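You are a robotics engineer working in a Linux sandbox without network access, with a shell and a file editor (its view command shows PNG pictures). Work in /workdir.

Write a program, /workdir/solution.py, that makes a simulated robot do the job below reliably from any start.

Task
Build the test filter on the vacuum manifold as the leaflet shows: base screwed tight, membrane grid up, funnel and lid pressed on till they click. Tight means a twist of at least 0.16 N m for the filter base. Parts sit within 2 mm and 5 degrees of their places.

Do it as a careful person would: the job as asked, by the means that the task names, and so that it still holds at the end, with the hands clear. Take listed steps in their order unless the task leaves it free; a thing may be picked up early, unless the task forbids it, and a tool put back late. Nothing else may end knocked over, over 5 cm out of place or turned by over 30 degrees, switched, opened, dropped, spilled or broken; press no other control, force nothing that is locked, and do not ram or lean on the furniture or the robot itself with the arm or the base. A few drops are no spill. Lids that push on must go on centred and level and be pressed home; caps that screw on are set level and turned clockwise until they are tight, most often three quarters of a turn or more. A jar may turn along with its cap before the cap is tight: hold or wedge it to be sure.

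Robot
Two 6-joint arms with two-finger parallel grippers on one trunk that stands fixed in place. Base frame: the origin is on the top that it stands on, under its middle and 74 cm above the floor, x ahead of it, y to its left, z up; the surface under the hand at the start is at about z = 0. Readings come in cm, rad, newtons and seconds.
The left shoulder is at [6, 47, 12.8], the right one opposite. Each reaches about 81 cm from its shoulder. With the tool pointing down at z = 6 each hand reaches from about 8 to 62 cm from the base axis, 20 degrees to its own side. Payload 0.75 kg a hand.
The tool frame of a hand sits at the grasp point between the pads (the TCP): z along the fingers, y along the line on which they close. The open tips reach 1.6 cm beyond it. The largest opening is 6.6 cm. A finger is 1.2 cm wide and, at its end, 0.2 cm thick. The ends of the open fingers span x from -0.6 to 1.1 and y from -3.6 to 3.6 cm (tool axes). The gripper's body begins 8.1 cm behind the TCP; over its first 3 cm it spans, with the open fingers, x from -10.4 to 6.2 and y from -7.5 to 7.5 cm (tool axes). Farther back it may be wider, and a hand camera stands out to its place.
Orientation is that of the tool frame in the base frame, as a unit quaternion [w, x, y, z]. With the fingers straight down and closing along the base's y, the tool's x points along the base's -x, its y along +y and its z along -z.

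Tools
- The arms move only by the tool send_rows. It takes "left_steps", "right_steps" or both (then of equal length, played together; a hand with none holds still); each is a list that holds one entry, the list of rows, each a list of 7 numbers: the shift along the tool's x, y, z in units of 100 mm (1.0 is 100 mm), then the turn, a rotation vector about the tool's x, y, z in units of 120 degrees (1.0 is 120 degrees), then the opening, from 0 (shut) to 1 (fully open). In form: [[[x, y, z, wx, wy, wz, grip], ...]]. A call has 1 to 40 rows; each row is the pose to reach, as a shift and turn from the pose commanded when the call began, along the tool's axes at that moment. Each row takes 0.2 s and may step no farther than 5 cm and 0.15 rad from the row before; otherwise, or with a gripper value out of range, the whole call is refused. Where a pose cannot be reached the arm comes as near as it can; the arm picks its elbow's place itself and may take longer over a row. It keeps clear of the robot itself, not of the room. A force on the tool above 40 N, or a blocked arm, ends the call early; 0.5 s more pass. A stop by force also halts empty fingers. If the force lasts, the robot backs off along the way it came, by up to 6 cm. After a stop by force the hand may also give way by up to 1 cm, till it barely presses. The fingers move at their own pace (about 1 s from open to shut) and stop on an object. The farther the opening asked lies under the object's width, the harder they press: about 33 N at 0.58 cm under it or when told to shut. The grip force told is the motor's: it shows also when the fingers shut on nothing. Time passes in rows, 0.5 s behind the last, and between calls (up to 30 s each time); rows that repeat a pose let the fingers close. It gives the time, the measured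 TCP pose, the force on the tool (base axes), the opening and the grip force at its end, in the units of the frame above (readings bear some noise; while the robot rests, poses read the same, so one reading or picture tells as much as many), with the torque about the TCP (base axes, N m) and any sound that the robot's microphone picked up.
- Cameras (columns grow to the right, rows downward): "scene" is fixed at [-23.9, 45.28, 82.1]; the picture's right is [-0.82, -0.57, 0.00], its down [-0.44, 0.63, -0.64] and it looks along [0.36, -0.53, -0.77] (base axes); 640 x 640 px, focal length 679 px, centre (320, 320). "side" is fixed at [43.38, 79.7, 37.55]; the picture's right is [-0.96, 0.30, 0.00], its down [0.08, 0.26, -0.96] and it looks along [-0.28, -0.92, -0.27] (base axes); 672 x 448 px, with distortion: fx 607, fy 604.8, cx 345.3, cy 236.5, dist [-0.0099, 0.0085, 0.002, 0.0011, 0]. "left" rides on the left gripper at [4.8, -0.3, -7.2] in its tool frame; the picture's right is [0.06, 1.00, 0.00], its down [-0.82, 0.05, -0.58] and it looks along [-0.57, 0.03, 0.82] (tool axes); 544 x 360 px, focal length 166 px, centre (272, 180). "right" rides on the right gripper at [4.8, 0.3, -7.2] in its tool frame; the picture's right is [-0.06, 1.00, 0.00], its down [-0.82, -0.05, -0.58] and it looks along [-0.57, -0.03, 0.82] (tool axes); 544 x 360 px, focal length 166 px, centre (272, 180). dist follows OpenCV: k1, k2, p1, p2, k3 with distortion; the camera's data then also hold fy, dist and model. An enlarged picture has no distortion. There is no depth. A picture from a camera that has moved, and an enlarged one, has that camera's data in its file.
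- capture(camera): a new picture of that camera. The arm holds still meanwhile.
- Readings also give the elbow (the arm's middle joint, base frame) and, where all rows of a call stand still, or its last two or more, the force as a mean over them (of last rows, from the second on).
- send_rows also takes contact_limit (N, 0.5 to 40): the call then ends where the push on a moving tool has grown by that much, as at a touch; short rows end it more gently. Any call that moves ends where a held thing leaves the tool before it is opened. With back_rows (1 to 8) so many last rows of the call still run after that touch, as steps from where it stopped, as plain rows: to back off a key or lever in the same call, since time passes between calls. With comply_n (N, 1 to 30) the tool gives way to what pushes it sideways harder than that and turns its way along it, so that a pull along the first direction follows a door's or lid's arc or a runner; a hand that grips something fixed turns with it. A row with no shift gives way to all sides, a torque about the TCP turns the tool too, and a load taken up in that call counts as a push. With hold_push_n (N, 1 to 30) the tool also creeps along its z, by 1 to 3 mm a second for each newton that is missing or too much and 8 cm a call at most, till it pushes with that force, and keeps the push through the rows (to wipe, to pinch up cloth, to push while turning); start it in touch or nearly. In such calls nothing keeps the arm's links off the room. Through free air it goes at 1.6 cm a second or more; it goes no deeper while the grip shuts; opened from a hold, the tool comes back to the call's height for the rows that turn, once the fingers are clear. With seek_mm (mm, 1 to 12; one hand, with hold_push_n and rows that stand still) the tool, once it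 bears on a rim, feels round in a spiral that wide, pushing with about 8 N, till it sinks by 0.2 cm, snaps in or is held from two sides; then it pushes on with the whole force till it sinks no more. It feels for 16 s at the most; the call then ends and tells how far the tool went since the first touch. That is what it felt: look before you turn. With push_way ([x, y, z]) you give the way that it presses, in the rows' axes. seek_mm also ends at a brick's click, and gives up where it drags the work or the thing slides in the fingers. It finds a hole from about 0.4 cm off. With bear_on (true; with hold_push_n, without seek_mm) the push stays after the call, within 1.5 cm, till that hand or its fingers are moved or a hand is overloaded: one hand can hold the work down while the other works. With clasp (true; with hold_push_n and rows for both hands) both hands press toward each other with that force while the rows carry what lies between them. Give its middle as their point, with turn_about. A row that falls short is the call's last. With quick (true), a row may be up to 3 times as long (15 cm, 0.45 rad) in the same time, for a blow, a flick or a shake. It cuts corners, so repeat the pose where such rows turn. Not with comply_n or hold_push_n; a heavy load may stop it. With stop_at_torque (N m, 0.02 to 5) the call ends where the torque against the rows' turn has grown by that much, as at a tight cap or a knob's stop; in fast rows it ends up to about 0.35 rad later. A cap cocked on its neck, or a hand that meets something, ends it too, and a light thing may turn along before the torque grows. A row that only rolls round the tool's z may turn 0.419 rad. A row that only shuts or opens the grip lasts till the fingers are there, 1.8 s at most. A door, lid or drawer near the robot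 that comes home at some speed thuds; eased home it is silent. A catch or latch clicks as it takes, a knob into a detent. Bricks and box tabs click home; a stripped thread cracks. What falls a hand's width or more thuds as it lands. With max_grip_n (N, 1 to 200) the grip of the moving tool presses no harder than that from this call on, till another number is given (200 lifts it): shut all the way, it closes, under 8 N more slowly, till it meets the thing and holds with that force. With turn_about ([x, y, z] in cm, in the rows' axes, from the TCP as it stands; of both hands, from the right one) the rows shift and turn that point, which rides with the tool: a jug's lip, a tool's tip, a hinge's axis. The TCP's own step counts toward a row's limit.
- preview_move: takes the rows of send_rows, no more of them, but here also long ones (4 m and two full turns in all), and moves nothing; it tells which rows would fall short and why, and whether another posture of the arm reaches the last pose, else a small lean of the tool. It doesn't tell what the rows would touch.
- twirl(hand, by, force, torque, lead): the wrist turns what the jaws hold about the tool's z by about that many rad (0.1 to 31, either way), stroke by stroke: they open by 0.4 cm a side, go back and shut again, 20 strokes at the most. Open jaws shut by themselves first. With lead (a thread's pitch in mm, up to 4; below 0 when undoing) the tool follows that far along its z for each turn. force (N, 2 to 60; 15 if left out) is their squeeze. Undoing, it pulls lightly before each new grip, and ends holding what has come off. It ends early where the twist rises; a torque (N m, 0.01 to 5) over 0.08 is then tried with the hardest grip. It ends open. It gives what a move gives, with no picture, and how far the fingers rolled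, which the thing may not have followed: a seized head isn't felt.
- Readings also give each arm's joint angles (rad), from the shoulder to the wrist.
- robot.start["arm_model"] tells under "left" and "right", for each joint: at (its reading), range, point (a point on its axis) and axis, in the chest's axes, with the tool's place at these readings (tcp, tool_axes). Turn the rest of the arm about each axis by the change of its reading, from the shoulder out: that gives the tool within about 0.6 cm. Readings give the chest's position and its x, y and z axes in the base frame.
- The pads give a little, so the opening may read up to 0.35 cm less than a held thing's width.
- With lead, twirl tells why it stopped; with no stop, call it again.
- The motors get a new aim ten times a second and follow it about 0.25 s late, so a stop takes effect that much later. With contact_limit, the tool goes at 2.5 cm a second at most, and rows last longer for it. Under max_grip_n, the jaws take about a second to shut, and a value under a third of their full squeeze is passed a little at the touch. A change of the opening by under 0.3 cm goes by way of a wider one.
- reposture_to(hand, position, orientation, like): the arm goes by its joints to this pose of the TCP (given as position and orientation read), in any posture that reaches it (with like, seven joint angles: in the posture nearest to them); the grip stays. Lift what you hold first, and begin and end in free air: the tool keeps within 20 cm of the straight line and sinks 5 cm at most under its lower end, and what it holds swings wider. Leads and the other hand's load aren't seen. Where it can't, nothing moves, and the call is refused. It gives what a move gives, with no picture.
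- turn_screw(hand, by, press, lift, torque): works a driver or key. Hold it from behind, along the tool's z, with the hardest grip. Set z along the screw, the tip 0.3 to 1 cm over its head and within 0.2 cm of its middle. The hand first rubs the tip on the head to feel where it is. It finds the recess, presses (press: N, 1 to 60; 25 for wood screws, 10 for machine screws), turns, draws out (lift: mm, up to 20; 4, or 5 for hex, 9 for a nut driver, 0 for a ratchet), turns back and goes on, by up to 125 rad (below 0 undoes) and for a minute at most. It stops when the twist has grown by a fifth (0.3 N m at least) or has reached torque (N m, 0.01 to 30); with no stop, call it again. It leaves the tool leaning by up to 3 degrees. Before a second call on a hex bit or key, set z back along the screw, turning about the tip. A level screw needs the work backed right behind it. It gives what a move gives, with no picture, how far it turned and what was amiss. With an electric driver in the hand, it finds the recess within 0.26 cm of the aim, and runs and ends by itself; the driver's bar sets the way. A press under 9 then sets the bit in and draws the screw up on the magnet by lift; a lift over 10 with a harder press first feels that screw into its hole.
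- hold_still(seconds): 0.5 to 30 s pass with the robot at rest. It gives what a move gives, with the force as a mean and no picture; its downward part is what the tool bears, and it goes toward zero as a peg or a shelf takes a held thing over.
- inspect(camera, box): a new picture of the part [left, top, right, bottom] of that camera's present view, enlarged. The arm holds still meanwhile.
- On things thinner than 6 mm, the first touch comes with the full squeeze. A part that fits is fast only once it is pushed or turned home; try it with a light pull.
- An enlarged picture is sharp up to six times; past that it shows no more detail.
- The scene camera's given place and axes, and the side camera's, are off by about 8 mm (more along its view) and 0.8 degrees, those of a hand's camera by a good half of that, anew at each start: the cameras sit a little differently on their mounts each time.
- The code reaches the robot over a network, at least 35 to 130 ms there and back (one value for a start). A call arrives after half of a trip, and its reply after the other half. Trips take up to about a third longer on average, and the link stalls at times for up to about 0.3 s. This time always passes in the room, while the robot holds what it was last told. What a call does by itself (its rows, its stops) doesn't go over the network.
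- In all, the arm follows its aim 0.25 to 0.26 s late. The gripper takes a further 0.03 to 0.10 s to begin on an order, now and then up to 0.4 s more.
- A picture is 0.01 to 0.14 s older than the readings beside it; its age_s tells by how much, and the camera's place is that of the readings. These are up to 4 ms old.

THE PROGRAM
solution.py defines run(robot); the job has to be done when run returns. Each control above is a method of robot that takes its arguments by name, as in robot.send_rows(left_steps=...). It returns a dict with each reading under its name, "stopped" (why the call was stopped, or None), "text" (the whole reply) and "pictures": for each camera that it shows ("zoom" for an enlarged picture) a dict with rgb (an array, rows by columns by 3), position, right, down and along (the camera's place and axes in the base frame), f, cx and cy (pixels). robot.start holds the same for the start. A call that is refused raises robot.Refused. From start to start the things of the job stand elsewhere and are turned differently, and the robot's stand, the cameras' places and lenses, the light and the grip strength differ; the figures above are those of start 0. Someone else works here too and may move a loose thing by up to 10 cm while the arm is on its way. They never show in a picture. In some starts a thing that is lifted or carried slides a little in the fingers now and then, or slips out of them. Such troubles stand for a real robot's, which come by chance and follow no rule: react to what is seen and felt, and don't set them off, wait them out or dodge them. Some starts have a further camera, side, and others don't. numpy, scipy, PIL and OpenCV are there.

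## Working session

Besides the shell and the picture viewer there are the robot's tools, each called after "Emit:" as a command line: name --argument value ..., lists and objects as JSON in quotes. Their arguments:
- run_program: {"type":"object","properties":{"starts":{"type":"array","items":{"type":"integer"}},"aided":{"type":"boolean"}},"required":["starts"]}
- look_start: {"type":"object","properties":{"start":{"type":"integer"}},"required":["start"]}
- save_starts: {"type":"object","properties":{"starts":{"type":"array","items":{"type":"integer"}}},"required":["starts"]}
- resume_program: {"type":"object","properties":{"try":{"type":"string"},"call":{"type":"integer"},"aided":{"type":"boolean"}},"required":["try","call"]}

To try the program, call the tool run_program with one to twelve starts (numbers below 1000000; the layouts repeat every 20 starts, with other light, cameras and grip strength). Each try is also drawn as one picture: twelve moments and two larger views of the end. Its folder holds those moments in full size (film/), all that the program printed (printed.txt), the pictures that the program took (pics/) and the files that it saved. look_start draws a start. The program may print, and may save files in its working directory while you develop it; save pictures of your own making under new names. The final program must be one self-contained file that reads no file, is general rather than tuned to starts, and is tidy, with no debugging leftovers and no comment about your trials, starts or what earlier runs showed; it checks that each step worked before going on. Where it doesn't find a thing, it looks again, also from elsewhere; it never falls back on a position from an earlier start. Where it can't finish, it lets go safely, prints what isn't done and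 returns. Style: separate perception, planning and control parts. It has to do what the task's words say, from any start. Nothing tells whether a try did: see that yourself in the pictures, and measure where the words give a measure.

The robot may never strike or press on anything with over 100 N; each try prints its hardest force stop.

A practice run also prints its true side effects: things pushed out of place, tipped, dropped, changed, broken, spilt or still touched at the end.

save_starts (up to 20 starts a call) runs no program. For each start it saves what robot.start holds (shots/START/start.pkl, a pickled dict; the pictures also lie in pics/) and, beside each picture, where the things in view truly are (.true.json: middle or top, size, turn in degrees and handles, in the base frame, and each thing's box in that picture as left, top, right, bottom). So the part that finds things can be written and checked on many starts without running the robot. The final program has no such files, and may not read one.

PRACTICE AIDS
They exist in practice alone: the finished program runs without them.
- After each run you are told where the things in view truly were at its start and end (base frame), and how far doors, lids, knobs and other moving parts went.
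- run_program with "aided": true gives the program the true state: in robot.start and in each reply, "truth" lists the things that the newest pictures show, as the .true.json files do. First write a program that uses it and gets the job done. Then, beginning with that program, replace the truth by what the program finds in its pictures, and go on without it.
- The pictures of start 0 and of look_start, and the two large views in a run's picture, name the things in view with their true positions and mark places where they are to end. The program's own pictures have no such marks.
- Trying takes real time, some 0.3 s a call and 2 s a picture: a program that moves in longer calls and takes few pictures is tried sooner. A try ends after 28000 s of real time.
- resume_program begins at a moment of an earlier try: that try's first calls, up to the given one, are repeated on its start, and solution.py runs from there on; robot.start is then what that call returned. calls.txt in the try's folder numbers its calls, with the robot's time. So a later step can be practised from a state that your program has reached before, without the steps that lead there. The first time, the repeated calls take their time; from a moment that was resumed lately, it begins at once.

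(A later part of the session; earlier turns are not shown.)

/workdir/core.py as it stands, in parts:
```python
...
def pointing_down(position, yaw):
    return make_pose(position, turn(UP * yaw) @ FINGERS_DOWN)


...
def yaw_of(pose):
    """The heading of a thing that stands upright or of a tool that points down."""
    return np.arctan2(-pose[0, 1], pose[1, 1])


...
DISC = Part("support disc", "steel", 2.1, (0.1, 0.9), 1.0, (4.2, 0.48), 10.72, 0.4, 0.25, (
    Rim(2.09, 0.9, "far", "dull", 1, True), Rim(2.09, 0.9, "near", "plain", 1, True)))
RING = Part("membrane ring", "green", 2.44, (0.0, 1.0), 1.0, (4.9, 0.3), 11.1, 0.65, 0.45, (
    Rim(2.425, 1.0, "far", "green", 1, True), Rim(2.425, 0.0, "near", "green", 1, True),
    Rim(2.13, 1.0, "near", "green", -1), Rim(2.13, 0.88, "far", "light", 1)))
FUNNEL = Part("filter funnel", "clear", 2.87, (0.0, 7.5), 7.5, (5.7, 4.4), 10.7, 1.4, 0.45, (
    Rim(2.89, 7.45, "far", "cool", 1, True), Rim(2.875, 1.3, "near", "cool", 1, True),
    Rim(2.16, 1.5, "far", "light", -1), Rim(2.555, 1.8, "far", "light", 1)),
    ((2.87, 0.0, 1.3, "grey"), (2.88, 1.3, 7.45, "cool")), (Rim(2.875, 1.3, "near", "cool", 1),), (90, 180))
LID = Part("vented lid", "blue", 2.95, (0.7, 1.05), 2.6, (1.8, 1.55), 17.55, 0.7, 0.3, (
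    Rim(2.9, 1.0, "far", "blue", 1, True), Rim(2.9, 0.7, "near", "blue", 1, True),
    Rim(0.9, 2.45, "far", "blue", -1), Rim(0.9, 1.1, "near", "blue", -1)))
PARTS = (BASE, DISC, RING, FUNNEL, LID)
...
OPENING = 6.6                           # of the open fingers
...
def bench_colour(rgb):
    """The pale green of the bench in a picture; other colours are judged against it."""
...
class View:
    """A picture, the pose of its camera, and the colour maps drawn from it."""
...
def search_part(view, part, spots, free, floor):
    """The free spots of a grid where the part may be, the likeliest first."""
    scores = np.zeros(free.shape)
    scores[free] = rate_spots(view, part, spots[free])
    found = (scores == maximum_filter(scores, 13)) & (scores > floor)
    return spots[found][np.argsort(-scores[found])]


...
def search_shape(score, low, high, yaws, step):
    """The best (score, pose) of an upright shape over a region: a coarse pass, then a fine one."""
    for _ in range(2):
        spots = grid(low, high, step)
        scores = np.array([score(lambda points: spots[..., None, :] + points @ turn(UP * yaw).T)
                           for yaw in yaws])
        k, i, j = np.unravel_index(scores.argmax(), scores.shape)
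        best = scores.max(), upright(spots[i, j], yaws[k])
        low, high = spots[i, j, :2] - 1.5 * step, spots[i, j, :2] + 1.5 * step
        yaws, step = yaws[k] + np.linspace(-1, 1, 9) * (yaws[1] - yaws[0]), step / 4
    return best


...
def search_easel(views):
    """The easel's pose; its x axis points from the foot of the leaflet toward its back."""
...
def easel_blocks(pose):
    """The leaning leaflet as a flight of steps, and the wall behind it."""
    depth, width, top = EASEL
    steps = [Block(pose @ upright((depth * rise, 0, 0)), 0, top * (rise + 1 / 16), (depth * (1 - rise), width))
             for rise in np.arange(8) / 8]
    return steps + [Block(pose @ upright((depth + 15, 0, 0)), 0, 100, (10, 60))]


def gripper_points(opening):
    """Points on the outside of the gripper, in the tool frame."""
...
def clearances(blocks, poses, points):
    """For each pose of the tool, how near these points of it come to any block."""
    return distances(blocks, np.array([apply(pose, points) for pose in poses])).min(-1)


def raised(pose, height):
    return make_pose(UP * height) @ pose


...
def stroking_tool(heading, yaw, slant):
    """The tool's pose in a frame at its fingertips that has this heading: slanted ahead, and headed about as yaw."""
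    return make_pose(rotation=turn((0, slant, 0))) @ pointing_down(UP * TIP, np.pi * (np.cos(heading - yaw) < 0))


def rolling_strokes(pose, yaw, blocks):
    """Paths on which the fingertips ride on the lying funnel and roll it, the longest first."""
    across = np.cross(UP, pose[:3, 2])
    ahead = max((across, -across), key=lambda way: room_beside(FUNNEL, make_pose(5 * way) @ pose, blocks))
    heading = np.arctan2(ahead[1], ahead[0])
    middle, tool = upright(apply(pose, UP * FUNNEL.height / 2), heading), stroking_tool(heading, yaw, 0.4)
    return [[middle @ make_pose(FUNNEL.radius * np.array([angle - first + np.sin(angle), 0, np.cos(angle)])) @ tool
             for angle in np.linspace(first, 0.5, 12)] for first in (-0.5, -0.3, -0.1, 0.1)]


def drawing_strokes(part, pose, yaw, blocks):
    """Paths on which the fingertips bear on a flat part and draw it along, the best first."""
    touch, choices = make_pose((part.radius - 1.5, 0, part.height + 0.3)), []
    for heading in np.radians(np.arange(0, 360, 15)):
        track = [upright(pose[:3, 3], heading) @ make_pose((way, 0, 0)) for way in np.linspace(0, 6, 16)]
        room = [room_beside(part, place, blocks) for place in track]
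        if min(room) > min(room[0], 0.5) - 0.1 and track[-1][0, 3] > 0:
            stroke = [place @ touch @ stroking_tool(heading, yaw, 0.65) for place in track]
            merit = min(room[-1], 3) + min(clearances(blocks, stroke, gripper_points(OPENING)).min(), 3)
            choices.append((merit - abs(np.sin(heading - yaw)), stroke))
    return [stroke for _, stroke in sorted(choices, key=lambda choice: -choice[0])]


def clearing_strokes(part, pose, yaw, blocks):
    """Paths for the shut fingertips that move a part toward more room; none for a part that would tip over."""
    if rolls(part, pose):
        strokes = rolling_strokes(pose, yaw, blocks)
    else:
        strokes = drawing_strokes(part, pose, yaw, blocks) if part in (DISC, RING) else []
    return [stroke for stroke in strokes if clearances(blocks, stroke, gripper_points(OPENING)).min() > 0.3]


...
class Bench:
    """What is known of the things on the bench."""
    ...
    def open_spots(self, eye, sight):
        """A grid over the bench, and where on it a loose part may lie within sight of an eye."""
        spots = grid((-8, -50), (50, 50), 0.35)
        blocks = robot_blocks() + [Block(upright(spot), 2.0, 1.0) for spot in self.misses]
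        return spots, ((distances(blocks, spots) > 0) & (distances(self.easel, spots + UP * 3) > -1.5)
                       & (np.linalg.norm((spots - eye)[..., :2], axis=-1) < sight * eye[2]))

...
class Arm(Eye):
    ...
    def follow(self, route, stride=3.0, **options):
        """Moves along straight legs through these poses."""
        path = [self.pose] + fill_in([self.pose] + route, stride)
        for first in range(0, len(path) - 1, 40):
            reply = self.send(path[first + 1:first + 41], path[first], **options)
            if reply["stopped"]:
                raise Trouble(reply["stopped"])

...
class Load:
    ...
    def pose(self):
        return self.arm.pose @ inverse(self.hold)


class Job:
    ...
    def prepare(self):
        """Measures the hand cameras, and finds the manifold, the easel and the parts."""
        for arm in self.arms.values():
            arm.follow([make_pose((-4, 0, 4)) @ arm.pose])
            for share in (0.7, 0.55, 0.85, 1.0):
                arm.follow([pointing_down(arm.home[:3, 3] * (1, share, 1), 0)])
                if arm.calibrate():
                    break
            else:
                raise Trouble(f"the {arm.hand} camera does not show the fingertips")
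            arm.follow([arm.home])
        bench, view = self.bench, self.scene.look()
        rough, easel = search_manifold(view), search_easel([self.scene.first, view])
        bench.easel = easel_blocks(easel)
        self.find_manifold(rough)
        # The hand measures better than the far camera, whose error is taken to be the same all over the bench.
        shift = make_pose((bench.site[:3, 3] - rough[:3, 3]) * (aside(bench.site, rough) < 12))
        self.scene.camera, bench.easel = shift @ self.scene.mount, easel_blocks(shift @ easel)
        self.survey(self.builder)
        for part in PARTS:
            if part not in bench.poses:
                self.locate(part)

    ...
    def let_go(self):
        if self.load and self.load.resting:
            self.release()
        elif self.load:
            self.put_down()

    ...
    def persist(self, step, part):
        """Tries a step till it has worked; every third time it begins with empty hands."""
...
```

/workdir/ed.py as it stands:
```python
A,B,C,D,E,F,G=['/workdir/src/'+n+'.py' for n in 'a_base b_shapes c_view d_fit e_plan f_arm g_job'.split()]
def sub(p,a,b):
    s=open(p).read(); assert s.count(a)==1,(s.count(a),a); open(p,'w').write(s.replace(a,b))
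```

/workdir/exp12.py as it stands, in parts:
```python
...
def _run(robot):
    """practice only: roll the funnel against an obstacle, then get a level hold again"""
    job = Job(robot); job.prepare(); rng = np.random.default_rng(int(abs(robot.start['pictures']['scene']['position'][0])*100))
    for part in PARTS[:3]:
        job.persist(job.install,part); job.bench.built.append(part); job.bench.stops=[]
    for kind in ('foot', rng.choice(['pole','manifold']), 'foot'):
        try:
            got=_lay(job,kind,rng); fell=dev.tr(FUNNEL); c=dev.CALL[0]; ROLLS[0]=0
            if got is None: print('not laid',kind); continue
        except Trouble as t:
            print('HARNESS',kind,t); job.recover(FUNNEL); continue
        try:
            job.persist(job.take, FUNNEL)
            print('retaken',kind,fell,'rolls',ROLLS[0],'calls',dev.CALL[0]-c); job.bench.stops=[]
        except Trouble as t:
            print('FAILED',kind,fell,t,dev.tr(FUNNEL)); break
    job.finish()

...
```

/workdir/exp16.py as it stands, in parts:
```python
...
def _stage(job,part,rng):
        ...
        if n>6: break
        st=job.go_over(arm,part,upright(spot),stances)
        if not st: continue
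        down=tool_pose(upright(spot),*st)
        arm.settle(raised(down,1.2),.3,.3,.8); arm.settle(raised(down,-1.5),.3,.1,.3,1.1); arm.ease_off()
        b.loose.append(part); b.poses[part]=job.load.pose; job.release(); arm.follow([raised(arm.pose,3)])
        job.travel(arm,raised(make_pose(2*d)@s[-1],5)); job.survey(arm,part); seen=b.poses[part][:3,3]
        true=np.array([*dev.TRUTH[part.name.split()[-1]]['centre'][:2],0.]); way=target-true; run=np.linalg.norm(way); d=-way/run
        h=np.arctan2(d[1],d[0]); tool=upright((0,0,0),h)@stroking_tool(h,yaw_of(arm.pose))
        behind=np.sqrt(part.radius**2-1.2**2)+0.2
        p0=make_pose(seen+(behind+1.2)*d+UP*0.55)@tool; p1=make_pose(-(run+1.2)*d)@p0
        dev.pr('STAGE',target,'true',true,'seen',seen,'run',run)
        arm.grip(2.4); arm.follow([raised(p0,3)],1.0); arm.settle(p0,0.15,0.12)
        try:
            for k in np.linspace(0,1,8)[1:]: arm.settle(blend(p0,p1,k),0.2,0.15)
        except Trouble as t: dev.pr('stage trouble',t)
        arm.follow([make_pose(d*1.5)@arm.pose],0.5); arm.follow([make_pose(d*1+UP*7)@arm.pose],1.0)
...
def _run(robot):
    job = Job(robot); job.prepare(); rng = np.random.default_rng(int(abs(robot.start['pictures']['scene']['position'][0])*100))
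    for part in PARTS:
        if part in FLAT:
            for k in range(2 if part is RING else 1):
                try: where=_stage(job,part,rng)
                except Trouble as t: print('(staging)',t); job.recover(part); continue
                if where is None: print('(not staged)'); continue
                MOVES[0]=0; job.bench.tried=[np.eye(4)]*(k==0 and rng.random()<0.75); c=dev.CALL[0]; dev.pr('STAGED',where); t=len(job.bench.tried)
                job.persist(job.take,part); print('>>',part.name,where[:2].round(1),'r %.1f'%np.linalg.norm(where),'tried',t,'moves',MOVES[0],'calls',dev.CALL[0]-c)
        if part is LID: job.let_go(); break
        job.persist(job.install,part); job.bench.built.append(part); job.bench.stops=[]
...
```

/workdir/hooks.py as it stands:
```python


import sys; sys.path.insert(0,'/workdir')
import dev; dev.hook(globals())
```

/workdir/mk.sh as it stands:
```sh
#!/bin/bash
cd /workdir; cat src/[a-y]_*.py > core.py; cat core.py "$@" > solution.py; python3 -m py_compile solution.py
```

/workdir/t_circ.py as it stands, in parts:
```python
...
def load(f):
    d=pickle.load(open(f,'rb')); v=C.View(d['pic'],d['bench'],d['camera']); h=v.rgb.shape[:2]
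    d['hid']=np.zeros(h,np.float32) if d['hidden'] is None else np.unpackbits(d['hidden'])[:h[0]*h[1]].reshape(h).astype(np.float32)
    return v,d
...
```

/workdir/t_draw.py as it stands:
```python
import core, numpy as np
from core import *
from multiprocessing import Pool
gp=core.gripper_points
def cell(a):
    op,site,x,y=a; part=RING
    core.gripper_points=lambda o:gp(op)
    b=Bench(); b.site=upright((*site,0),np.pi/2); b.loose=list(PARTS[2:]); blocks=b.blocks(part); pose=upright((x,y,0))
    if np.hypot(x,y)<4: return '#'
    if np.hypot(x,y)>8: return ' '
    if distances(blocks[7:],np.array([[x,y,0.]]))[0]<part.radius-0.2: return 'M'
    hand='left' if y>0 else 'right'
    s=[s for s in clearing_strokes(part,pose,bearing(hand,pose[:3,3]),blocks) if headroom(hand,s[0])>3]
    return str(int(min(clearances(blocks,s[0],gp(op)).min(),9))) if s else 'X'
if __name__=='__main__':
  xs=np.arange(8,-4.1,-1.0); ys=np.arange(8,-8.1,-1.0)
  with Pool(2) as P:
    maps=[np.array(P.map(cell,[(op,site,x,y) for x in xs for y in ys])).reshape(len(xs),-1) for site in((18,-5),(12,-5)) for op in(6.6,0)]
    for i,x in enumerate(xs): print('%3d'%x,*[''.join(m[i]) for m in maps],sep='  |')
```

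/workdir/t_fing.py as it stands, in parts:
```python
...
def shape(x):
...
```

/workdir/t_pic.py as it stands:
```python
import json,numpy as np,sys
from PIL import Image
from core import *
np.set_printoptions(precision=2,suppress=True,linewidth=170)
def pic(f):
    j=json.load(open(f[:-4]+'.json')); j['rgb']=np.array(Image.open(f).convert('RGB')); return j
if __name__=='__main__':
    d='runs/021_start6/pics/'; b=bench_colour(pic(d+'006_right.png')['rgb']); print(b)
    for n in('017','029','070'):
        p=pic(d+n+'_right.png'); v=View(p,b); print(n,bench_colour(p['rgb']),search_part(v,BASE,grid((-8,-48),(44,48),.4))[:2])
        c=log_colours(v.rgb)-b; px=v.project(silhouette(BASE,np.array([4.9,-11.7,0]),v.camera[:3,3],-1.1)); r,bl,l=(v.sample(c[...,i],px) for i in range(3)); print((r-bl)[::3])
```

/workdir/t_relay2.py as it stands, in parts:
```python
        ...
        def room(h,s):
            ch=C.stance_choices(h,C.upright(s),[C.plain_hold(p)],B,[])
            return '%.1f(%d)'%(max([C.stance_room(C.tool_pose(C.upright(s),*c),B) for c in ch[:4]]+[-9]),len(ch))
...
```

```bash
cd /workdir && python3 - <<'EOF'
from ed import *
sub(E,'''            merit = min(room[-1], 3) + min(clearances(blocks, stroke, gripper_points(OPENING)).min(), 3)
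''','''            merit = min(room[-1], 3) + min(stroke_room(stroke, blocks), 3)
''')
sub(E,'''    return [stroke for stroke in strokes if clearances(blocks, stroke, gripper_points(OPENING)).min() > 0.3]
''','''    return [stroke for stroke in strokes if stroke_room(stroke, blocks) > 0.3]
''')
sub(E,'''def rolling_strokes(''','''def stroke_room(stroke, blocks):
    """How much room the shut gripper has along a path. Its tips are over the part, and so need none."""
    points = gripper_points(0)
    return clearances(blocks, stroke, points[points[:, 2] < -1]).min()


def rolling_strokes(''')
s=open('exp16.py').read()
s=s.replace("stroking_tool(h,yaw_of(arm.pose))","stroking_tool(h,yaw_of(arm.pose),0.5)").replace("for part in PARTS:\n        if part in FLAT:","for part in PARTS[:3]:\n        if part in (DISC,RING):").replace("range(2 if part is RING else 1)","range(2)").replace("if part is LID: job.let_go(); break","if part is RING: job.let_go(); break")
s=s.replace("                job.persist(job.take,part); print(","                print('>>',part.name,where[:2].round(1),end=' '); job.persist(job.take,part); print(").replace("print('>>',part.name,where[:2].round(1),'r %.1f'","print('r %.1f'")
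open('exp16.py','w').write(s)
EOF
cat src/[a-y]_*.py > core.py; sed -i 's/for op in(6.6,0)/for op in(0,)/; s/clearances(blocks,s\[0\],gp(op)).min()/stroke_room(s[0],blocks)/' t_draw.py; python3 t_draw.py; ./mk.sh exp16.py hooks.py; tail -22 exp16.py
```

```text
  8  |        0          |        M        
  7  |     3320012       |     MMMMMMM     
  6  |   43321011223     |   MMMMMMMMMMM   
  5  |  4322210112234    |  43MMMMMMMMMMM  
  4  |  4322111012234    |  432210X001123  
  3  | 44322#####12344   | 44321#####01233 
  2  | 4332#######2334   | 4332#######1234 
  1  | 4322#######2234   | 4322#######1223 
  0  |54321#######12345  |54321#######01111
 -1  | 3210#######0123   | 3210#######0112 
 -2  | 3211#######1123   | 3211#######1111 
 -3  | 3210X#####X0123   | 3210X#####X0111 
 -4  |  1XXXXXXXXXXX1    |  1XXXXXXXXXXX1  
        arm.grip(OPENING); arm.look(); job.clear_away(); del b.poses[part]
        return _true(job,part)
    return None
_mc=Job.move_clear; MOVES=[0]
def _m(self,part):
    MOVES[0]+=1; return _mc(self,part)
Job.move_clear=_m
def _run(robot):
    job = Job(robot); job.prepare(); rng = np.random.default_rng(int(abs(robot.start['pictures']['scene']['position'][0])*100))
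    for part in PARTS[:3]:
        if part in (DISC,RING):
            for k in range(2):
                try: where=_stage(job,part,rng)
                except Trouble as t: print('(staging)',t); job.recover(part); continue
                if where is None: print('(not staged)'); continue
                MOVES[0]=0; job.bench.tried=[np.eye(4)]*(k==0 and rng.random()<0.75); c=dev.CALL[0]; dev.pr('STAGED',where); t=len(job.bench.tried)
                print('>>',part.name,where[:2].round(1),end=' '); job.persist(job.take,part); print('r %.1f'%np.linalg.norm(where),'tried',t,'moves',MOVES[0],'calls',dev.CALL[0]-c)
        if part is RING: job.let_go(); break
        job.persist(job.install,part); job.bench.built.append(part); job.bench.stops=[]
def run(robot):
    try: _run(robot)
    except Exception as e: print('CRASH',repr(e)); import traceback; traceback.print_exc(file=dev.OUT)
```

Emit:
run_program --starts '[355,347,344,359]' --aided true

```text
start 355: the program ran to its end; ended at 1076 s after 1178 calls; force stops 0; side effects: none; picture: runs/061_start355/film.png
truly, at the start (base frame, cm): support disc middle [19.9, 12.5, 0.5], turned 85.0 degrees; membrane ring middle [9.0, -8.5, 0.5], turned -27.0 degrees; filter base middle [17.2, -22.2, 1.8], turned 120.0 degrees; filter funnel middle [0.4, 29.7, 3.8], turned -39.0 degrees; vented lid middle [8.9, 12.8, 1.3], turned -94.0 degrees; leaflet middle [43.3, 7.0, 13.3], turned -79.0 degrees
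truly, at the end (base frame, cm): support disc middle [0.0, -5.9, 0.5], turned 107.0 degrees; membrane ring middle [9.0, -8.5, 0.5], turned -27.0 degrees; filter base middle [18.0, -5.0, 9.3], turned 35.0 degrees; filter funnel middle [0.4, 29.7, 3.8], turned -39.0 degrees; vented lid middle [8.9, 12.8, 1.3], turned -94.0 degrees
>> support disc [ 0.  -5.9] support disc: neither arm gets at it
support disc: it is not where it was seen
support disc: it was not found on the bench
support disc: neither arm gets at it
support disc: it is not where it was seen
support disc: it is not where it was seen
support disc: it was not found on the bench
support disc: neither arm gets at it
support disc: it is not where it was seen
CRASH Trouble('the support disc could not be fitted')

start 347: the program ran to its end; ended at 1355 s after 1455 calls; force stops 0; side effects: none; picture: runs/061_start347/film.png
truly, at the start (base frame, cm): support disc middle [15.5, -33.2, 0.5], turned 70.0 degrees; membrane ring middle [30.1, 22.3, 0.5], turned 76.0 degrees; filter base middle [20.6, 4.8, 1.8], turned 36.0 degrees; filter funnel middle [28.2, -21.6, 3.8], turned -65.0 degrees; vented lid middle [30.2, -8.8, 1.3], turned 12.0 degrees
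truly, at the end (base frame, cm): support disc middle [4.1, 4.1, 0.5], turned 106.0 degrees; membrane ring middle [30.1, 22.3, 0.5], turned 76.0 degrees; filter base middle [12.0, 5.0, 9.3], turned 109.0 degrees; filter funnel middle [28.2, -21.6, 3.8], turned -65.0 degrees; vented lid middle [30.2, -8.8, 1.3], turned 12.0 degrees
>> support disc [4.1 4.1] support disc: it was not found on the bench
support disc: it was not found on the bench
support disc: neither arm gets at it
support disc: neither arm gets at it
support disc: neither arm gets at it
support disc: it was not found on the bench
support disc: neither arm gets at it
support disc: neither arm gets at it
support disc: it was not found on the bench
CRASH Trouble('the support disc could not be fitted')

start 344: the program ran to its end; ended at 1449 s after 1379 calls; force stops 0; side effects: none; picture: runs/061_start344/film.png
truly, at the start (base frame, cm): support disc middle [24.1, 39.6, 0.5], turned -73.0 degrees; membrane ring middle [5.7, -9.3, 0.5], turned 128.0 degrees; filter base middle [20.1, -17.1, 1.8], turned -146.0 degrees; filter funnel middle [9.1, 12.6, 3.8], turned 50.0 degrees; vented lid middle [16.2, 28.8, 1.3], turned 50.0 degrees
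truly, at the end (base frame, cm): support disc middle [18.0, 5.0, 11.2], turned 23.0 degrees; membrane ring middle [1.7, 5.7, 0.5], turned 107.0 degrees; filter base middle [18.0, 5.0, 9.3], turned -38.0 degrees; filter funnel middle [9.1, 12.6, 3.8], turned 50.0 degrees; vented lid middle [16.2, 28.8, 1.3], turned 50.0 degrees; leaflet middle [41.8, -1.8, 13.3], turned -88.0 degrees
filter base: it is not seen clearly
(staging) the left arm has no clear route
(staging) the left arm has no clear route
>> membrane ring [1.7 5.7] membrane ring: it was not found on the bench
membrane ring: it was not found on the bench
membrane ring: it was not found on the bench
membrane ring: it was not found on the bench
membrane ring: it was not found on the bench
membrane ring: it was not found on the bench
membrane ring: it was not found on the bench
membrane ring: it was not found on the bench
membrane ring: it was not found on the bench
CRASH Trouble('the membrane ring could not be fitted')

start 359: the program ran to its end; ended at 1436 s after 1535 calls; force stops 0; side effects: none; picture: runs/061_start359/film.png
truly, at the start (base frame, cm): support disc middle [5.0, -14.6, 0.5], turned 107.0 degrees; membrane ring middle [24.3, 10.7, 0.5], turned -101.0 degrees; filter base middle [15.3, 12.8, 1.8], turned -94.0 degrees; filter funnel middle [23.4, -4.0, 3.8], turned 62.0 degrees; vented lid middle [30.6, -34.7, 1.3], turned 159.0 degrees
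truly, at the end (base frame, cm): support disc middle [3.9, -4.6, 0.5], turned 82.0 degrees; membrane ring middle [24.3, 10.7, 0.5], turned -101.0 degrees; filter base middle [12.0, -5.0, 9.3], turned 142.0 degrees; filter funnel middle [23.4, -4.0, 3.8], turned 62.0 degrees; vented lid middle [30.6, -34.7, 1.3], turned 159.0 degrees; leaflet middle [-20.2, -1.8, 13.3], turned 92.0 degrees
filter base: it is not seen clearly
>> support disc [ 3.9 -4.6] support disc: neither arm gets at it
support disc: it was not found on the bench
support disc: it was not found on the bench
support disc: neither arm gets at it
support disc: it was not found on the bench
support disc: it was not found on the bench
support disc: neither arm gets at it
support disc: it was not found on the bench
support disc: neither arm gets at it
CRASH Trouble('the support disc could not be fitted')
```

```bash
cd /workdir && cp final_v4.py solution.py
```

```text
(no output)
```

```bash
cd /workdir && for s in 344 359 347 355; do echo == $s; awk '/STAGED/,0' runs/061_start$s/log.txt | grep -aE 'move_clear|preview|over |seen .* True|hold_push|grasp' | cut -c1-150 | head -14; done; python3 - <<'EOF'
import re,cv2,json,glob,numpy as np
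ims=[]
for s,p in((344,(1.7,5.7)),(359,(3.9,-4.6)),(347,(4.1,4.1)),(355,(0,-5.9))):
    d=f'runs/061_start{s}'
    fs=sorted(glob.glob(d+'/pics/*_*.png'),key=lambda f:int(f.split('/')[-1].split('_')[0]))
    sc=[f for f in fs if 'scene' in f][-1:]; hd=[f for f in fs if ('left' if p[1]>0 else 'right') in f][-40:]
    def crop(f):
        j=json.load(open(f[:-4]+'.json')); v=np.array([*p,0.5])-j['position']; z=v@j['along']
        u=np.array([j['cx']+j['f']*(v@j['right'])/z,j['cy']+j['f']*(v@j['down'])/z]); im=cv2.imread(f); r=int(j['f']*9/z)
        if z<3 or not(10<u[0]<im.shape[1]-10 and 10<u[1]<im.shape[0]-10): return None
        c=cv2.resize(cv2.getRectSubPix(im,(2*r,2*r),tuple(u.astype(float))),(260,260),interpolation=cv2.INTER_CUBIC); cv2.putText(c,f'{s} '+f.split('/')[-1][:-4],(3,12),0,.45,(0,255,255),1); return z,c
    h=[c for c in map(crop,hd) if c]; seen=[]; h2=[]
    for z,c in sorted(h,key=lambda c:c[0]):
        if all(abs(z-q)>0.7 for q in seen): seen.append(z); h2.append(c)
    row=[crop(sc[0])[1]]+h2[:4]
    while len(row)<5: row.append(row[0]*0)
    ims.append(np.hstack(row))
cv2.imwrite('tmp/pole.png',np.vstack(ims))
EOF
```

```text
== 344
== 359
[544] seen left True 11 {'funnel': [22.5, -2.8], 'ring': [23.5, 11.8], 'lid': [32.1, -33.1], 'disc': [2.9, -3.4]}
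[544] move_clear
[552] over right [ 2.87 -3.37 -0.  ] None 0 calls
[555] over left [ 2.87 -3.37 -0.  ] None 2 calls
[556] over right [ 2.87 -3.37 -0.  ] None 0 calls
[557] over left [ 2.87 -3.37 -0.  ] None 0 calls
[557] move_clear
[913] seen left True 11 {'funnel': [22.5, -2.7], 'ring': [23.6, 11.8], 'lid': [32.0, -33.1], 'disc': [2.9, -3.3]}
[916] over right [ 2.87 -3.34  0.  ] None 2 calls
[917] over left [ 2.87 -3.34  0.  ] None 0 calls
[918] over right [ 2.87 -3.34  0.  ] None 0 calls
[919] over left [ 2.87 -3.34  0.  ] None 0 calls
[919] move_clear
[1274] seen left True 10 {'funnel': [22.5, -2.8], 'ring': [23.5, 11.8], 'lid': [32.1, -33.0], 'disc': [2.8, -3.4]}
== 347
[778] seen right True 9 {'ring': [29.4, 22.5], 'funnel': [27.1, -21.4], 'lid': [28.7, -8.5], 'disc': [2.4, 3.4]}
[781] over left [2.41 3.41 1.03] None 2 calls
[782] over right [2.41 3.41 1.03] None 0 calls
[783] over left [2.41 3.41 1.03] None 0 calls
[784] over right [2.41 3.41 1.03] None 0 calls
[784] move_clear
[803] seen left True 4 {'ring': [29.4, 22.5], 'funnel': [27.1, -21.4], 'lid': [28.7, -8.5], 'disc': [4.2, 3.9]}
[814] over left [4.17 3.88 0.1 ] None 0 calls
[817] over right [4.17 3.88 0.1 ] None 2 calls
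[818] over left [4.17 3.88 0.1 ] None 0 calls
[819] over right [4.17 3.88 0.1 ] None 0 calls
[819] move_clear
[932] seen right True 12 {'ring': [27.6, 22.4], 'funnel': [27.1, -21.4], 'lid': [28.8, -8.6], 'disc': [2.4, 3.4]}
[935] over left [2.4  3.41 1.01] None 2 calls
== 355
[460] seen scene True 6 {'ring': [7.8, -7.7], 'funnel': [-0.3, 30.4], 'lid': [7.9, 13.4], 'disc': [-1.2, -5.0]}
[461] over right [-1.17 -4.98 -0.08] None 0 calls
[462] over left [-1.17 -4.98 -0.08] None 0 calls
[463] over right [-1.17 -4.98 -0.08] None 0 calls
[464] over left [-1.17 -4.98 -0.08] None 0 calls
[464] move_clear
[572] seen right True 6 {'ring': [7.8, -7.7], 'funnel': [1.5, 30.3], 'lid': [9.8, 12.9], 'disc': [-2.6, -5.4]}
[575] over right [-2.65 -5.41  1.  ] yaw 57 lean 32 2 calls
[723] seen scene True 6 {'ring': [7.8, -7.7], 'funnel': [-0.3, 30.4], 'lid': [7.9, 13.4], 'disc': [-1.2, -5.0]}
[723] move_clear
[728] over right [-1.18 -4.98 -0.1 ] None 0 calls
[731] over left [-1.18 -4.98 -0.1 ] None 2 calls
[732] over right [-1.18 -4.98 -0.1 ] None 0 calls
[733] over left [-1.18 -4.98 -0.1 ] None 0 calls
```

View /workdir/tmp/pole.png

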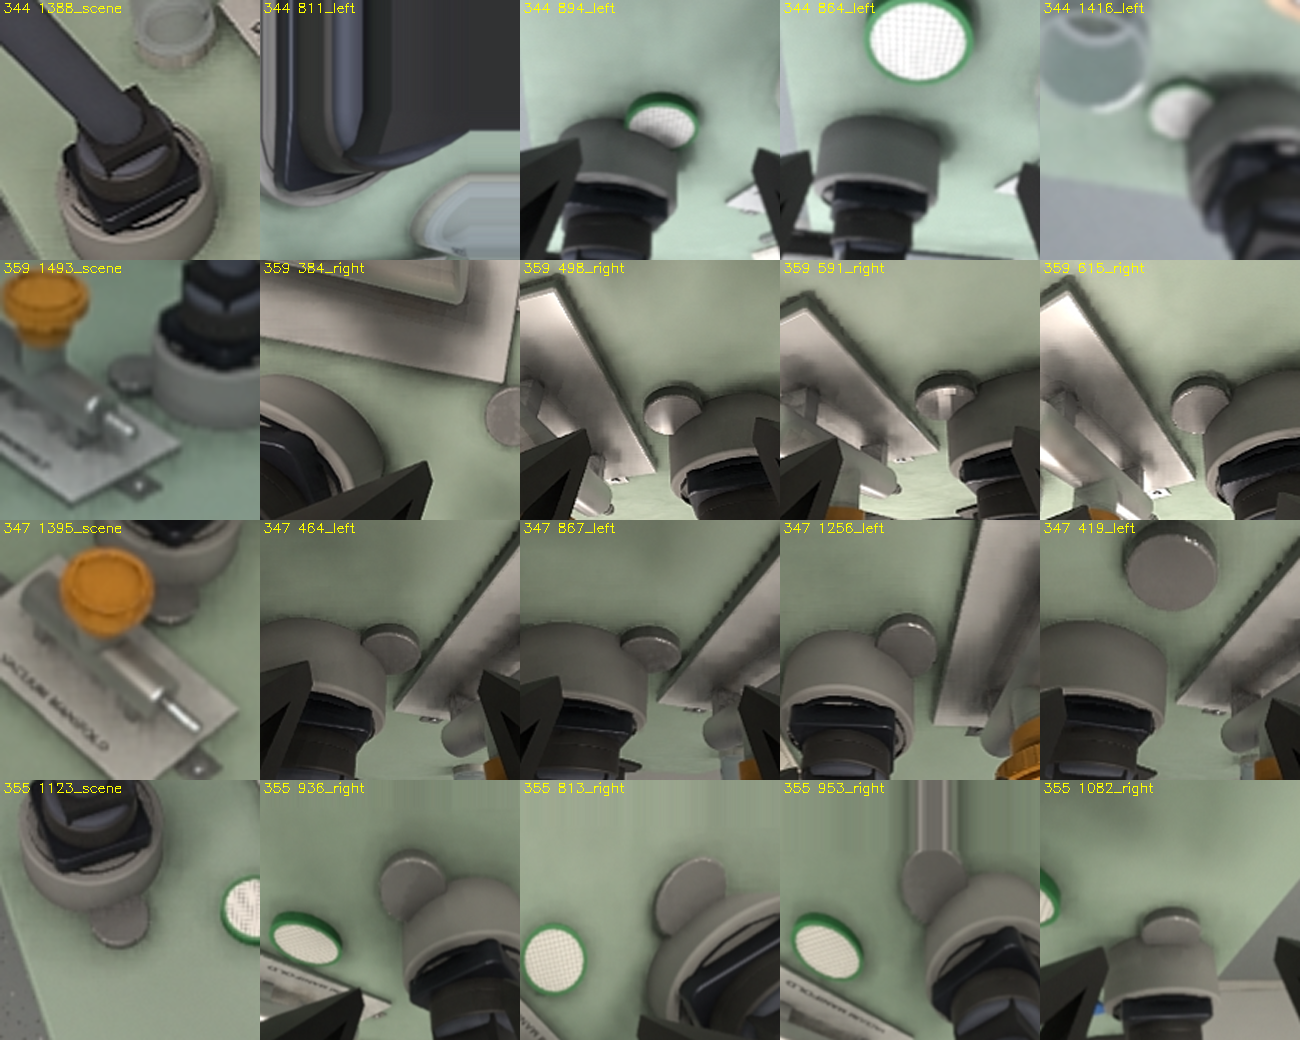

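```bash
cd /workdir && cat > exp13.py <<'EOF'

import sys; sys.path.insert(0,"/workdir")
import dev
class _R:
    def __init__(s,r):
        s._r=r; s.Refused=r.Refused; st=dict(r.hold_still(seconds=0.5)); st['pictures']={}
        for c in('left','right','scene'): st['pictures'][c]=r.capture(camera=c)['pictures'][c]
        s.start=st
    def __getattr__(s,n): return getattr(s._r,n)
def _resume(robot,built):
    job=Job(_R(robot)); b=job.bench; b.loose=[p for p in PARTS if p not in built]
    for arm in job.arms.values():
        arm.follow([raised(arm.pose,max(24-arm.pose[2,3],0.1))]); arm.follow([arm.home]); arm.follow([pointing_down(arm.home[:3,3]+(8,0,-3),0)])
    loc=job.locate; job.locate=lambda part: part in built or loc(part)
    job.prepare(); b.built=list(built)
    return job
def _run(robot):
    job=_resume(robot,PARTS[:2]); job.bench.tried=[np.eye(4)]
    job.persist(job.install,RING); print('installed')
def run(robot):
    try: _run(robot)
    except Exception as e: print('CRASH',repr(e)); import traceback; traceback.print_exc(file=dev.OUT)
EOF
./mk.sh exp13.py hooks.py; sed -n '395,415p' runs/057_start355/calls.txt | tr '\n' ';'; grep -aE '^\[(43[0-9]|44[0-5])\]' runs/057_start355/log.txt | cut -c1-110
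```

```text
395 383.4 s send_rows;396 383.5 s inspect;397 383.6 s inspect;398 384.5 s send_rows;399 385.3 s send_rows;400 386.1 s send_rows;401 386.9 s send_rows;402 387.7 s send_rows;403 388.5 s send_rows;404 389.3 s send_rows;405 390.1 s send_rows;406 390.2 s inspect;407 391.0 s send_rows;408 391.8 s send_rows;409 392.6 s send_rows;410 393.5 s send_rows;411 394.3 s send_rows;412 394.4 s inspect;413 396.1 s send_rows;414 396.9 s send_rows;415 397.7 s send_rows;[430] grasp
[431]       . r 8 [7.95, -7.56, 4.99] [0.1, 1.4, 4.0] [-0.22, -0.07, 0.06] 6.59
[432]    f108_ring_track sup 0.00 n 0 pos [ 7.7  -7.36  0.08] d [0. 0. 0.] tilt [2.4 1.1] 
[432] !!! grasp it is not seen clearly
[432] recover
[433]       . r 3 [7.96, -7.58, 4.94] [0.4, 1.0, 3.8] [-0.22, -0.06, 0.0] 6.59
[434]       . r 1 [8.01, -7.7, 4.9] [-0.5, -3.1, 0.0] [0.22, -0.07, 0.04] 6.59
[435]       . r 1 [7.97, -7.93, 4.92] [-2.0, -2.8, -2.1] [0.15, -0.08, 0.01] 6.59
[436]       . r 1 [8.0, -7.7, 5.2] [-0.7, -3.4, -3.9] [0.21, 0.04, -0.01] 6.59
[437]       . r 1 [7.98, -7.65, 5.47] [-0.2, -3.1, -4.7] [0.19, 0.03, -0.03] 6.59
[438]       . r 1 [7.94, -7.67, 5.53] [0.4, 1.9, -6.6] [0.19, -0.07, 0.0] 6.59
[439]       . r 1 [7.94, -7.58, 6.07] [-0.5, 0.6, -7.1] [0.2, -0.07, 0.0] 6.59
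[440]       . r 1 [8.03, -7.55, 6.56] [0.6, 0.7, -5.9] [0.21, 0.06, -0.05] 6.59
[441]       . r 1 [8.05, -7.52, 7.15] [-0.3, 4.2, -3.5] [0.13, -0.07, 0.0] 6.59
[442]       . r 1 [7.99, -7.63, 7.66] [1.2, 0.4, -6.1] [0.2, -0.01, 0.04] 6.59
[442]    settle 9 err mm [ 0.3 -0.5 -2.8] deg 0.3
[443]       . r 2 [7.93, -7.65, 10.62] [0.7, 2.2, -6.4] [0.14, -0.02, 0.0] 6.59
[445]    f109_ring_identify sup 0.59 n 88 pos [ 3.49 -2.84  0.31] d [-0.06  0.26  0.31] tilt [2.6 0.6] 
[445] seen right True 2 {'ring': [3.5, -2.8], 'funnel': [-0.3, 30.4], 'lid': [7.9, 13.4]}
[445] ===== membrane ring 
```

Emit:
resume_program --try "057_start355" --call 417 --aided true

```text
start 355: the program ran to its end; ended at 487 s after 117 calls; force stops 0; side effects: none; picture: runs/062_start355/film.png
truly, at the start (base frame, cm): support disc middle [19.9, 12.5, 0.5], turned 85.0 degrees; membrane ring middle [9.0, -8.5, 0.5], turned -27.0 degrees; filter base middle [17.2, -22.2, 1.8], turned 120.0 degrees; filter funnel middle [0.4, 29.7, 3.8], turned -39.0 degrees; vented lid middle [8.9, 12.8, 1.3], turned -94.0 degrees; leaflet middle [43.3, 7.0, 13.3], turned -79.0 degrees
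truly, at the end (base frame, cm): support disc middle [18.0, -5.0, 11.2], turned 35.0 degrees; membrane ring middle [18.1, -5.0, 11.6], turned -11.0 degrees; filter base middle [18.0, -5.0, 9.3], turned 53.0 degrees; filter funnel middle [0.4, 29.7, 3.8], turned -39.0 degrees; vented lid middle [8.9, 12.8, 1.3], turned -94.0 degrees; leaflet middle [43.3, 7.0, 13.3], turned -79.0 degrees
installed
```

```bash
cd /workdir && cp final_v4.py solution.py; d=$(ls -d runs/* | tail -1); echo $d; W=200 ./lg $d 'move_clear|preview|over |seen |hold_push|grasp|Error' | head -40
```

```text
runs/062_start355
[27] seen right False 2 {'ring': [7.9, -7.3]}
[32] seen scene True 5 {'ring': [7.8, -7.3], 'funnel': [-0.3, 30.9], 'lid': [7.9, 13.9]}
[32] ===== membrane ring T[9.0, -8.5] z0.0 tilt0 yaw-27.0
[36] seen scene True 4 {'ring': [7.8, -7.2], 'funnel': [-0.3, 30.9], 'lid': [7.9, 13.9]}
[38] preview short: row 7 (row 7: the arm would meet the robot's body; short by 1.7 cm and 0.0 rad; no clear posture reaches the last pose from here; it does with the tool turned by [-0.052, 0.262, 0.
[39] preview short: row 7 (row 7: the arm would meet the robot's body; short by 1.4 cm and 0.0 rad; no clear posture reaches the last pose from here; it does with the tool turned by [-0.052, 0.244, 0.
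[41] over right [ 7.75 -7.25 -0.08] yaw -18 lean 0 4 calls
[43] seen right True 2 {'ring': [7.8, -7.4], 'funnel': [-0.3, 30.9], 'lid': [7.9, 13.9]}
[44] grasp
[117] PLACED [ 0.   -0.05 -0.06] [-0.   1.1] snaps 0 T[18.1, -5.0] z11.1 tilt0 yaw-11.0
[117] END real 67 cpu 9
```

```bash
cd /workdir && ./mk.sh exp13.py hooks.py; sed -n '440,446p' runs/057_start355/calls.txt | tr '\n' ';'
```

```text
440 416.2 s send_rows;441 417.0 s send_rows;442 417.8 s send_rows;443 418.8 s send_rows;444 418.9 s capture;445 419.1 s inspect;446 419.4 s capture;
```

Emit:
resume_program --try "057_start355" --call 443 --aided true

```text
start 355: the program ran to its end; ended at 913 s after 405 calls; force stops 0; side effects: none; picture: runs/063_start355/film.png
truly, at the start (base frame, cm): support disc middle [19.9, 12.5, 0.5], turned 85.0 degrees; membrane ring middle [9.0, -8.5, 0.5], turned -27.0 degrees; filter base middle [17.2, -22.2, 1.8], turned 120.0 degrees; filter funnel middle [0.4, 29.7, 3.8], turned -39.0 degrees; vented lid middle [8.9, 12.8, 1.3], turned -94.0 degrees; leaflet middle [43.3, 7.0, 13.3], turned -79.0 degrees
truly, at the end (base frame, cm): support disc middle [18.0, -5.0, 11.2], turned 36.0 degrees; membrane ring middle [5.0, -3.8, 0.5], turned -25.0 degrees; filter base middle [18.0, -5.0, 9.3], turned 53.0 degrees; filter funnel middle [0.4, 29.7, 3.8], turned -39.0 degrees; vented lid middle [8.9, 12.8, 1.3], turned -94.0 degrees; leaflet middle [43.3, 7.0, 13.3], turned -79.0 degrees
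membrane ring: neither arm gets at it
membrane ring: neither arm gets at it
membrane ring: it was not found on the bench
membrane ring: neither arm gets at it
membrane ring: neither arm gets at it
membrane ring: neither arm gets at it
membrane ring: it was not found on the bench
membrane ring: neither arm gets at it
membrane ring: neither arm gets at it
CRASH Trouble('the membrane ring could not be fitted')
```

```bash
cd /workdir && cp final_v4.py solution.py; d=$(ls -d runs/* | tail -1); echo $d; W=200 ./lg $d 'move_clear|preview|over |seen |hold_push|grasp|Error' | head -40
```

```text
runs/063_start355
[26] seen right False 1 {}
[30] seen scene True 4 {'ring': [4.0, -2.5], 'funnel': [-0.2, 30.8], 'lid': [8.0, 13.8]}
[30] ===== membrane ring T[5.0, -3.8] z0.0 tilt0 yaw-25.0
[34] seen scene True 4 {'ring': [4.0, -2.5], 'funnel': [-0.2, 30.8], 'lid': [8.0, 13.8]}
[34] move_clear
[38] seen right False 1 {'ring': [4.0, -2.5], 'funnel': [-0.2, 30.8], 'lid': [8.0, 13.8]}
[39] over right [ 4.   -2.52 -0.09] None 0 calls
[43] preview hort: row 12, 13 (row 12: the arm would meet the robot's body; short by 4.0 cm and 0.0 rad; no clear posture reaches the last pose from here; it does with the tool turned by [-0.052, 0.24
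[43] over left [ 4.   -2.52 -0.09] None 3 calls
[44] over right [ 4.   -2.52 -0.09] None 0 calls
[45] over left [ 4.   -2.52 -0.09] None 0 calls
[45] move_clear
[49] seen right False 1 {'ring': [4.0, -2.5], 'funnel': [-0.2, 30.8], 'lid': [8.0, 13.8]}
[49] !!! install neither arm gets at it
[61] seen right False 2 {'funnel': [-0.2, 30.8], 'lid': [8.0, 13.8]}
[61] ===== membrane ring T[5.0, -3.8] z0.0 tilt0 yaw-25.0
[64] seen scene False 3 {'funnel': [-0.2, 30.8], 'lid': [8.0, 13.8]}
[69] seen scene False 3 {'funnel': [-0.2, 30.8], 'lid': [8.0, 13.8]}
[73] seen left False 2 {'funnel': [1.5, 30.3], 'lid': [8.0, 13.8]}
[78] seen right False 1 {'funnel': [1.5, 30.3], 'lid': [8.0, 13.8]}
[85] seen left False 3 {'funnel': [1.6, 30.4], 'lid': [10.0, 13.5]}
[90] seen right False 1 {'funnel': [1.6, 30.4], 'lid': [10.0, 13.5]}
[97] seen left True 3 {'funnel': [1.6, 30.4], 'lid': [9.8, 12.9], 'ring': [5.8, -3.6]}
[100] over right [ 5.82 -3.58 -0.61] None 2 calls
[101] over left [ 5.82 -3.58 -0.61] None 0 calls
[102] over right [ 5.82 -3.58 -0.61] None 0 calls
[103] over left [ 5.82 -3.58 -0.61] None 0 calls
[103] move_clear
[107] seen right False 1 {'funnel': [1.6, 30.4], 'lid': [9.8, 12.9], 'ring': [5.8, -3.6]}
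[107] !!! install neither arm gets at it
[118] seen right False 1 {'funnel': [1.6, 30.4], 'lid': [9.8, 12.9]}
[118] ===== membrane ring T[5.0, -3.8] z0.0 tilt0 yaw-25.0
[121] seen scene False 3 {'funnel': [-0.2, 30.8], 'lid': [8.0, 13.8]}
[126] seen scene False 3 {'funnel': [-0.2, 30.8], 'lid': [8.0, 13.8]}
[130] seen left False 2 {'funnel': [1.5, 30.4], 'lid': [8.0, 13.8]}
[135] seen right False 1 {'funnel': [1.5, 30.4], 'lid': [8.0, 13.8]}
[142] seen left False 3 {'funnel': [1.6, 30.3], 'lid': [9.8, 13.5]}
[147] seen right False 1 {'funnel': [1.6, 30.3], 'lid': [9.8, 13.5]}
[153] seen left False 2 {'funnel': [1.6, 30.3], 'lid': [9.8, 12.9]}
[158] seen right False 1 {'funnel': [1.6, 30.3], 'lid': [9.8, 12.9]}
```

```bash
cd /workdir && sed -n '/^def search_part/,/^def /p' src/[cd]_*.py; cat t_search.py | head -40; ls shots | wc -l
```

```text
def search_part(view, part, spots, free, floor):
    """The free spots of a grid where the part may be, the likeliest first."""
    scores = np.zeros(free.shape)
    scores[free] = rate_spots(view, part, spots[free])
    found = (scores == maximum_filter(scores, 13)) & (scores > floor)
    return spots[found][np.argsort(-scores[found])]


def rectangle(half_length, half_width, height, count):
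import glob,pickle,numpy as np,sys,os
from core import *
from t_pic import pic
P={p.name.split()[-1]:p for p in PARTS}
res={}
for d in sorted(sum([glob.glob('runs/'+a) for a in sys.argv[1:]],[])):
    pks=[pickle.load(open(f,'rb')) for f in sorted(glob.glob(d+'/f*.pk'))]; k=-1; benches={}
    for p in pks: benches.setdefault(p['hand'],p['bench'])
    for f in sorted(glob.glob(d+'/pics/*.png')):
        cam=f[:-4].split('_')[-1]
        if cam=='zoom': k+=1; continue
        if cam not in('left','right') or k<2 or k+1>=len(pks): continue
        p=pic(f); v=View(p,benches[cam]); eye=v.camera[:3,3]
        for n,part in P.items():
            a,b=pks[k]['truth'].get(n),pks[k+1]['truth'].get(n)
            if not a or a['centre']!=b['centre'] or a['foot_top_z'][0]>.1 or a['tilt']>3: continue
            spot=np.r_[a['centre'][:2],0]
            if np.linalg.norm(spot-eye)>40: continue
            sil=silhouette(part,spot,eye,.3); px=v.project(sil)
            if not v.shows(px,3).all() or v.share('lit',sil).mean()<.85: continue
            s=search_part(v,part,grid(spot[:2]-4,spot[:2]+4,.3))
            res.setdefault(n,[]).append((s[0][0] if s else 0,np.linalg.norm(spot-eye),f))
for n,r in res.items():
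    r.sort(); print(n,len(r),np.percentile([x[0] for x in r],[0,5,10,25,50,90]).round(2))
    print('   ',[(round(float(a),2),int(b),c[5:].replace('/pics','').replace('start','')) for a,b,c in r[:5]])
pickle.dump(res,open('tmp/search.pk','wb'))
20
```

```bash
cd /workdir && cat > t_mask.py <<'EOF'
import glob,pickle,json,numpy as np,core
from core import *
rb=core.robot_blocks
for d in sorted(glob.glob('shots/*'),key=lambda d:int(d.split('/')[1])):
    st=pickle.load(open(d+'/start.pkl','rb')); p=st['pictures']['scene']; v=View(p,bench_colour(p['rgb']))
    tf=glob.glob(d+'/**/*scene*.true.json',recursive=True)[0]; T=json.load(open(tf)); T=T if isinstance(T,list) else T.get('things',T)
    out=[]
    for part in (DISC,FUNNEL):
        t=[t for t in T if t['name']==part.name]
        if not t: out.append('-'); continue
        c=np.array(t[0]['centre'][:2])
        for cut in(0,1):
            core.robot_blocks=lambda:rb()[cut:]
            b=Bench(); b.easel=easel_blocks(search_easel([v])) if cut==0 and part is DISC else e; e=b.easel
            spots,free=b.open_spots(v.camera[:3,3],2.0); s=search_part(v,part,spots,free,0.05)
            k=np.nonzero(np.linalg.norm(s[:,:2]-c,axis=1)<3.5)[0]; near=np.nonzero(np.linalg.norm(s[:6,:2],axis=1)<6)[0]
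            out.append(f"{k[0] if len(k) else None}/{near.tolist()}")
    print(d,*out,sep='\t')
EOF
python3 t_mask.py
```

```text
shots/0	0/[]	0/[]	0/[]	0/[]
shots/1	0/[]	0/[]	0/[]	0/[]
shots/2	0/[]	0/[]	0/[]	0/[]
shots/3	0/[]	0/[]	0/[]	0/[]
shots/4	5/[]	5/[]	0/[]	0/[]
shots/5	0/[]	0/[]	None/[]	None/[]
shots/6	0/[]	0/[]	0/[]	0/[]
shots/7	2/[]	2/[]	0/[]	0/[]
shots/8	0/[]	0/[5]	0/[]	0/[]
shots/9	0/[]	0/[]	0/[]	0/[]
shots/10	0/[]	0/[]	0/[]	0/[]
shots/11	0/[]	0/[]	0/[]	0/[]
shots/12	0/[]	0/[3]	0/[]	0/[]
shots/13	2/[]	2/[]	0/[]	0/[]
shots/14	0/[]	0/[]	0/[]	0/[]
shots/15	0/[]	0/[]	0/[]	0/[]
shots/16	2/[]	2/[]	None/[]	None/[]
shots/17	0/[]	0/[]	0/[]	0/[]
shots/18	0/[]	0/[4]	0/[]	0/[]
shots/19	2/[]	2/[]	None/[]	None/[]
```

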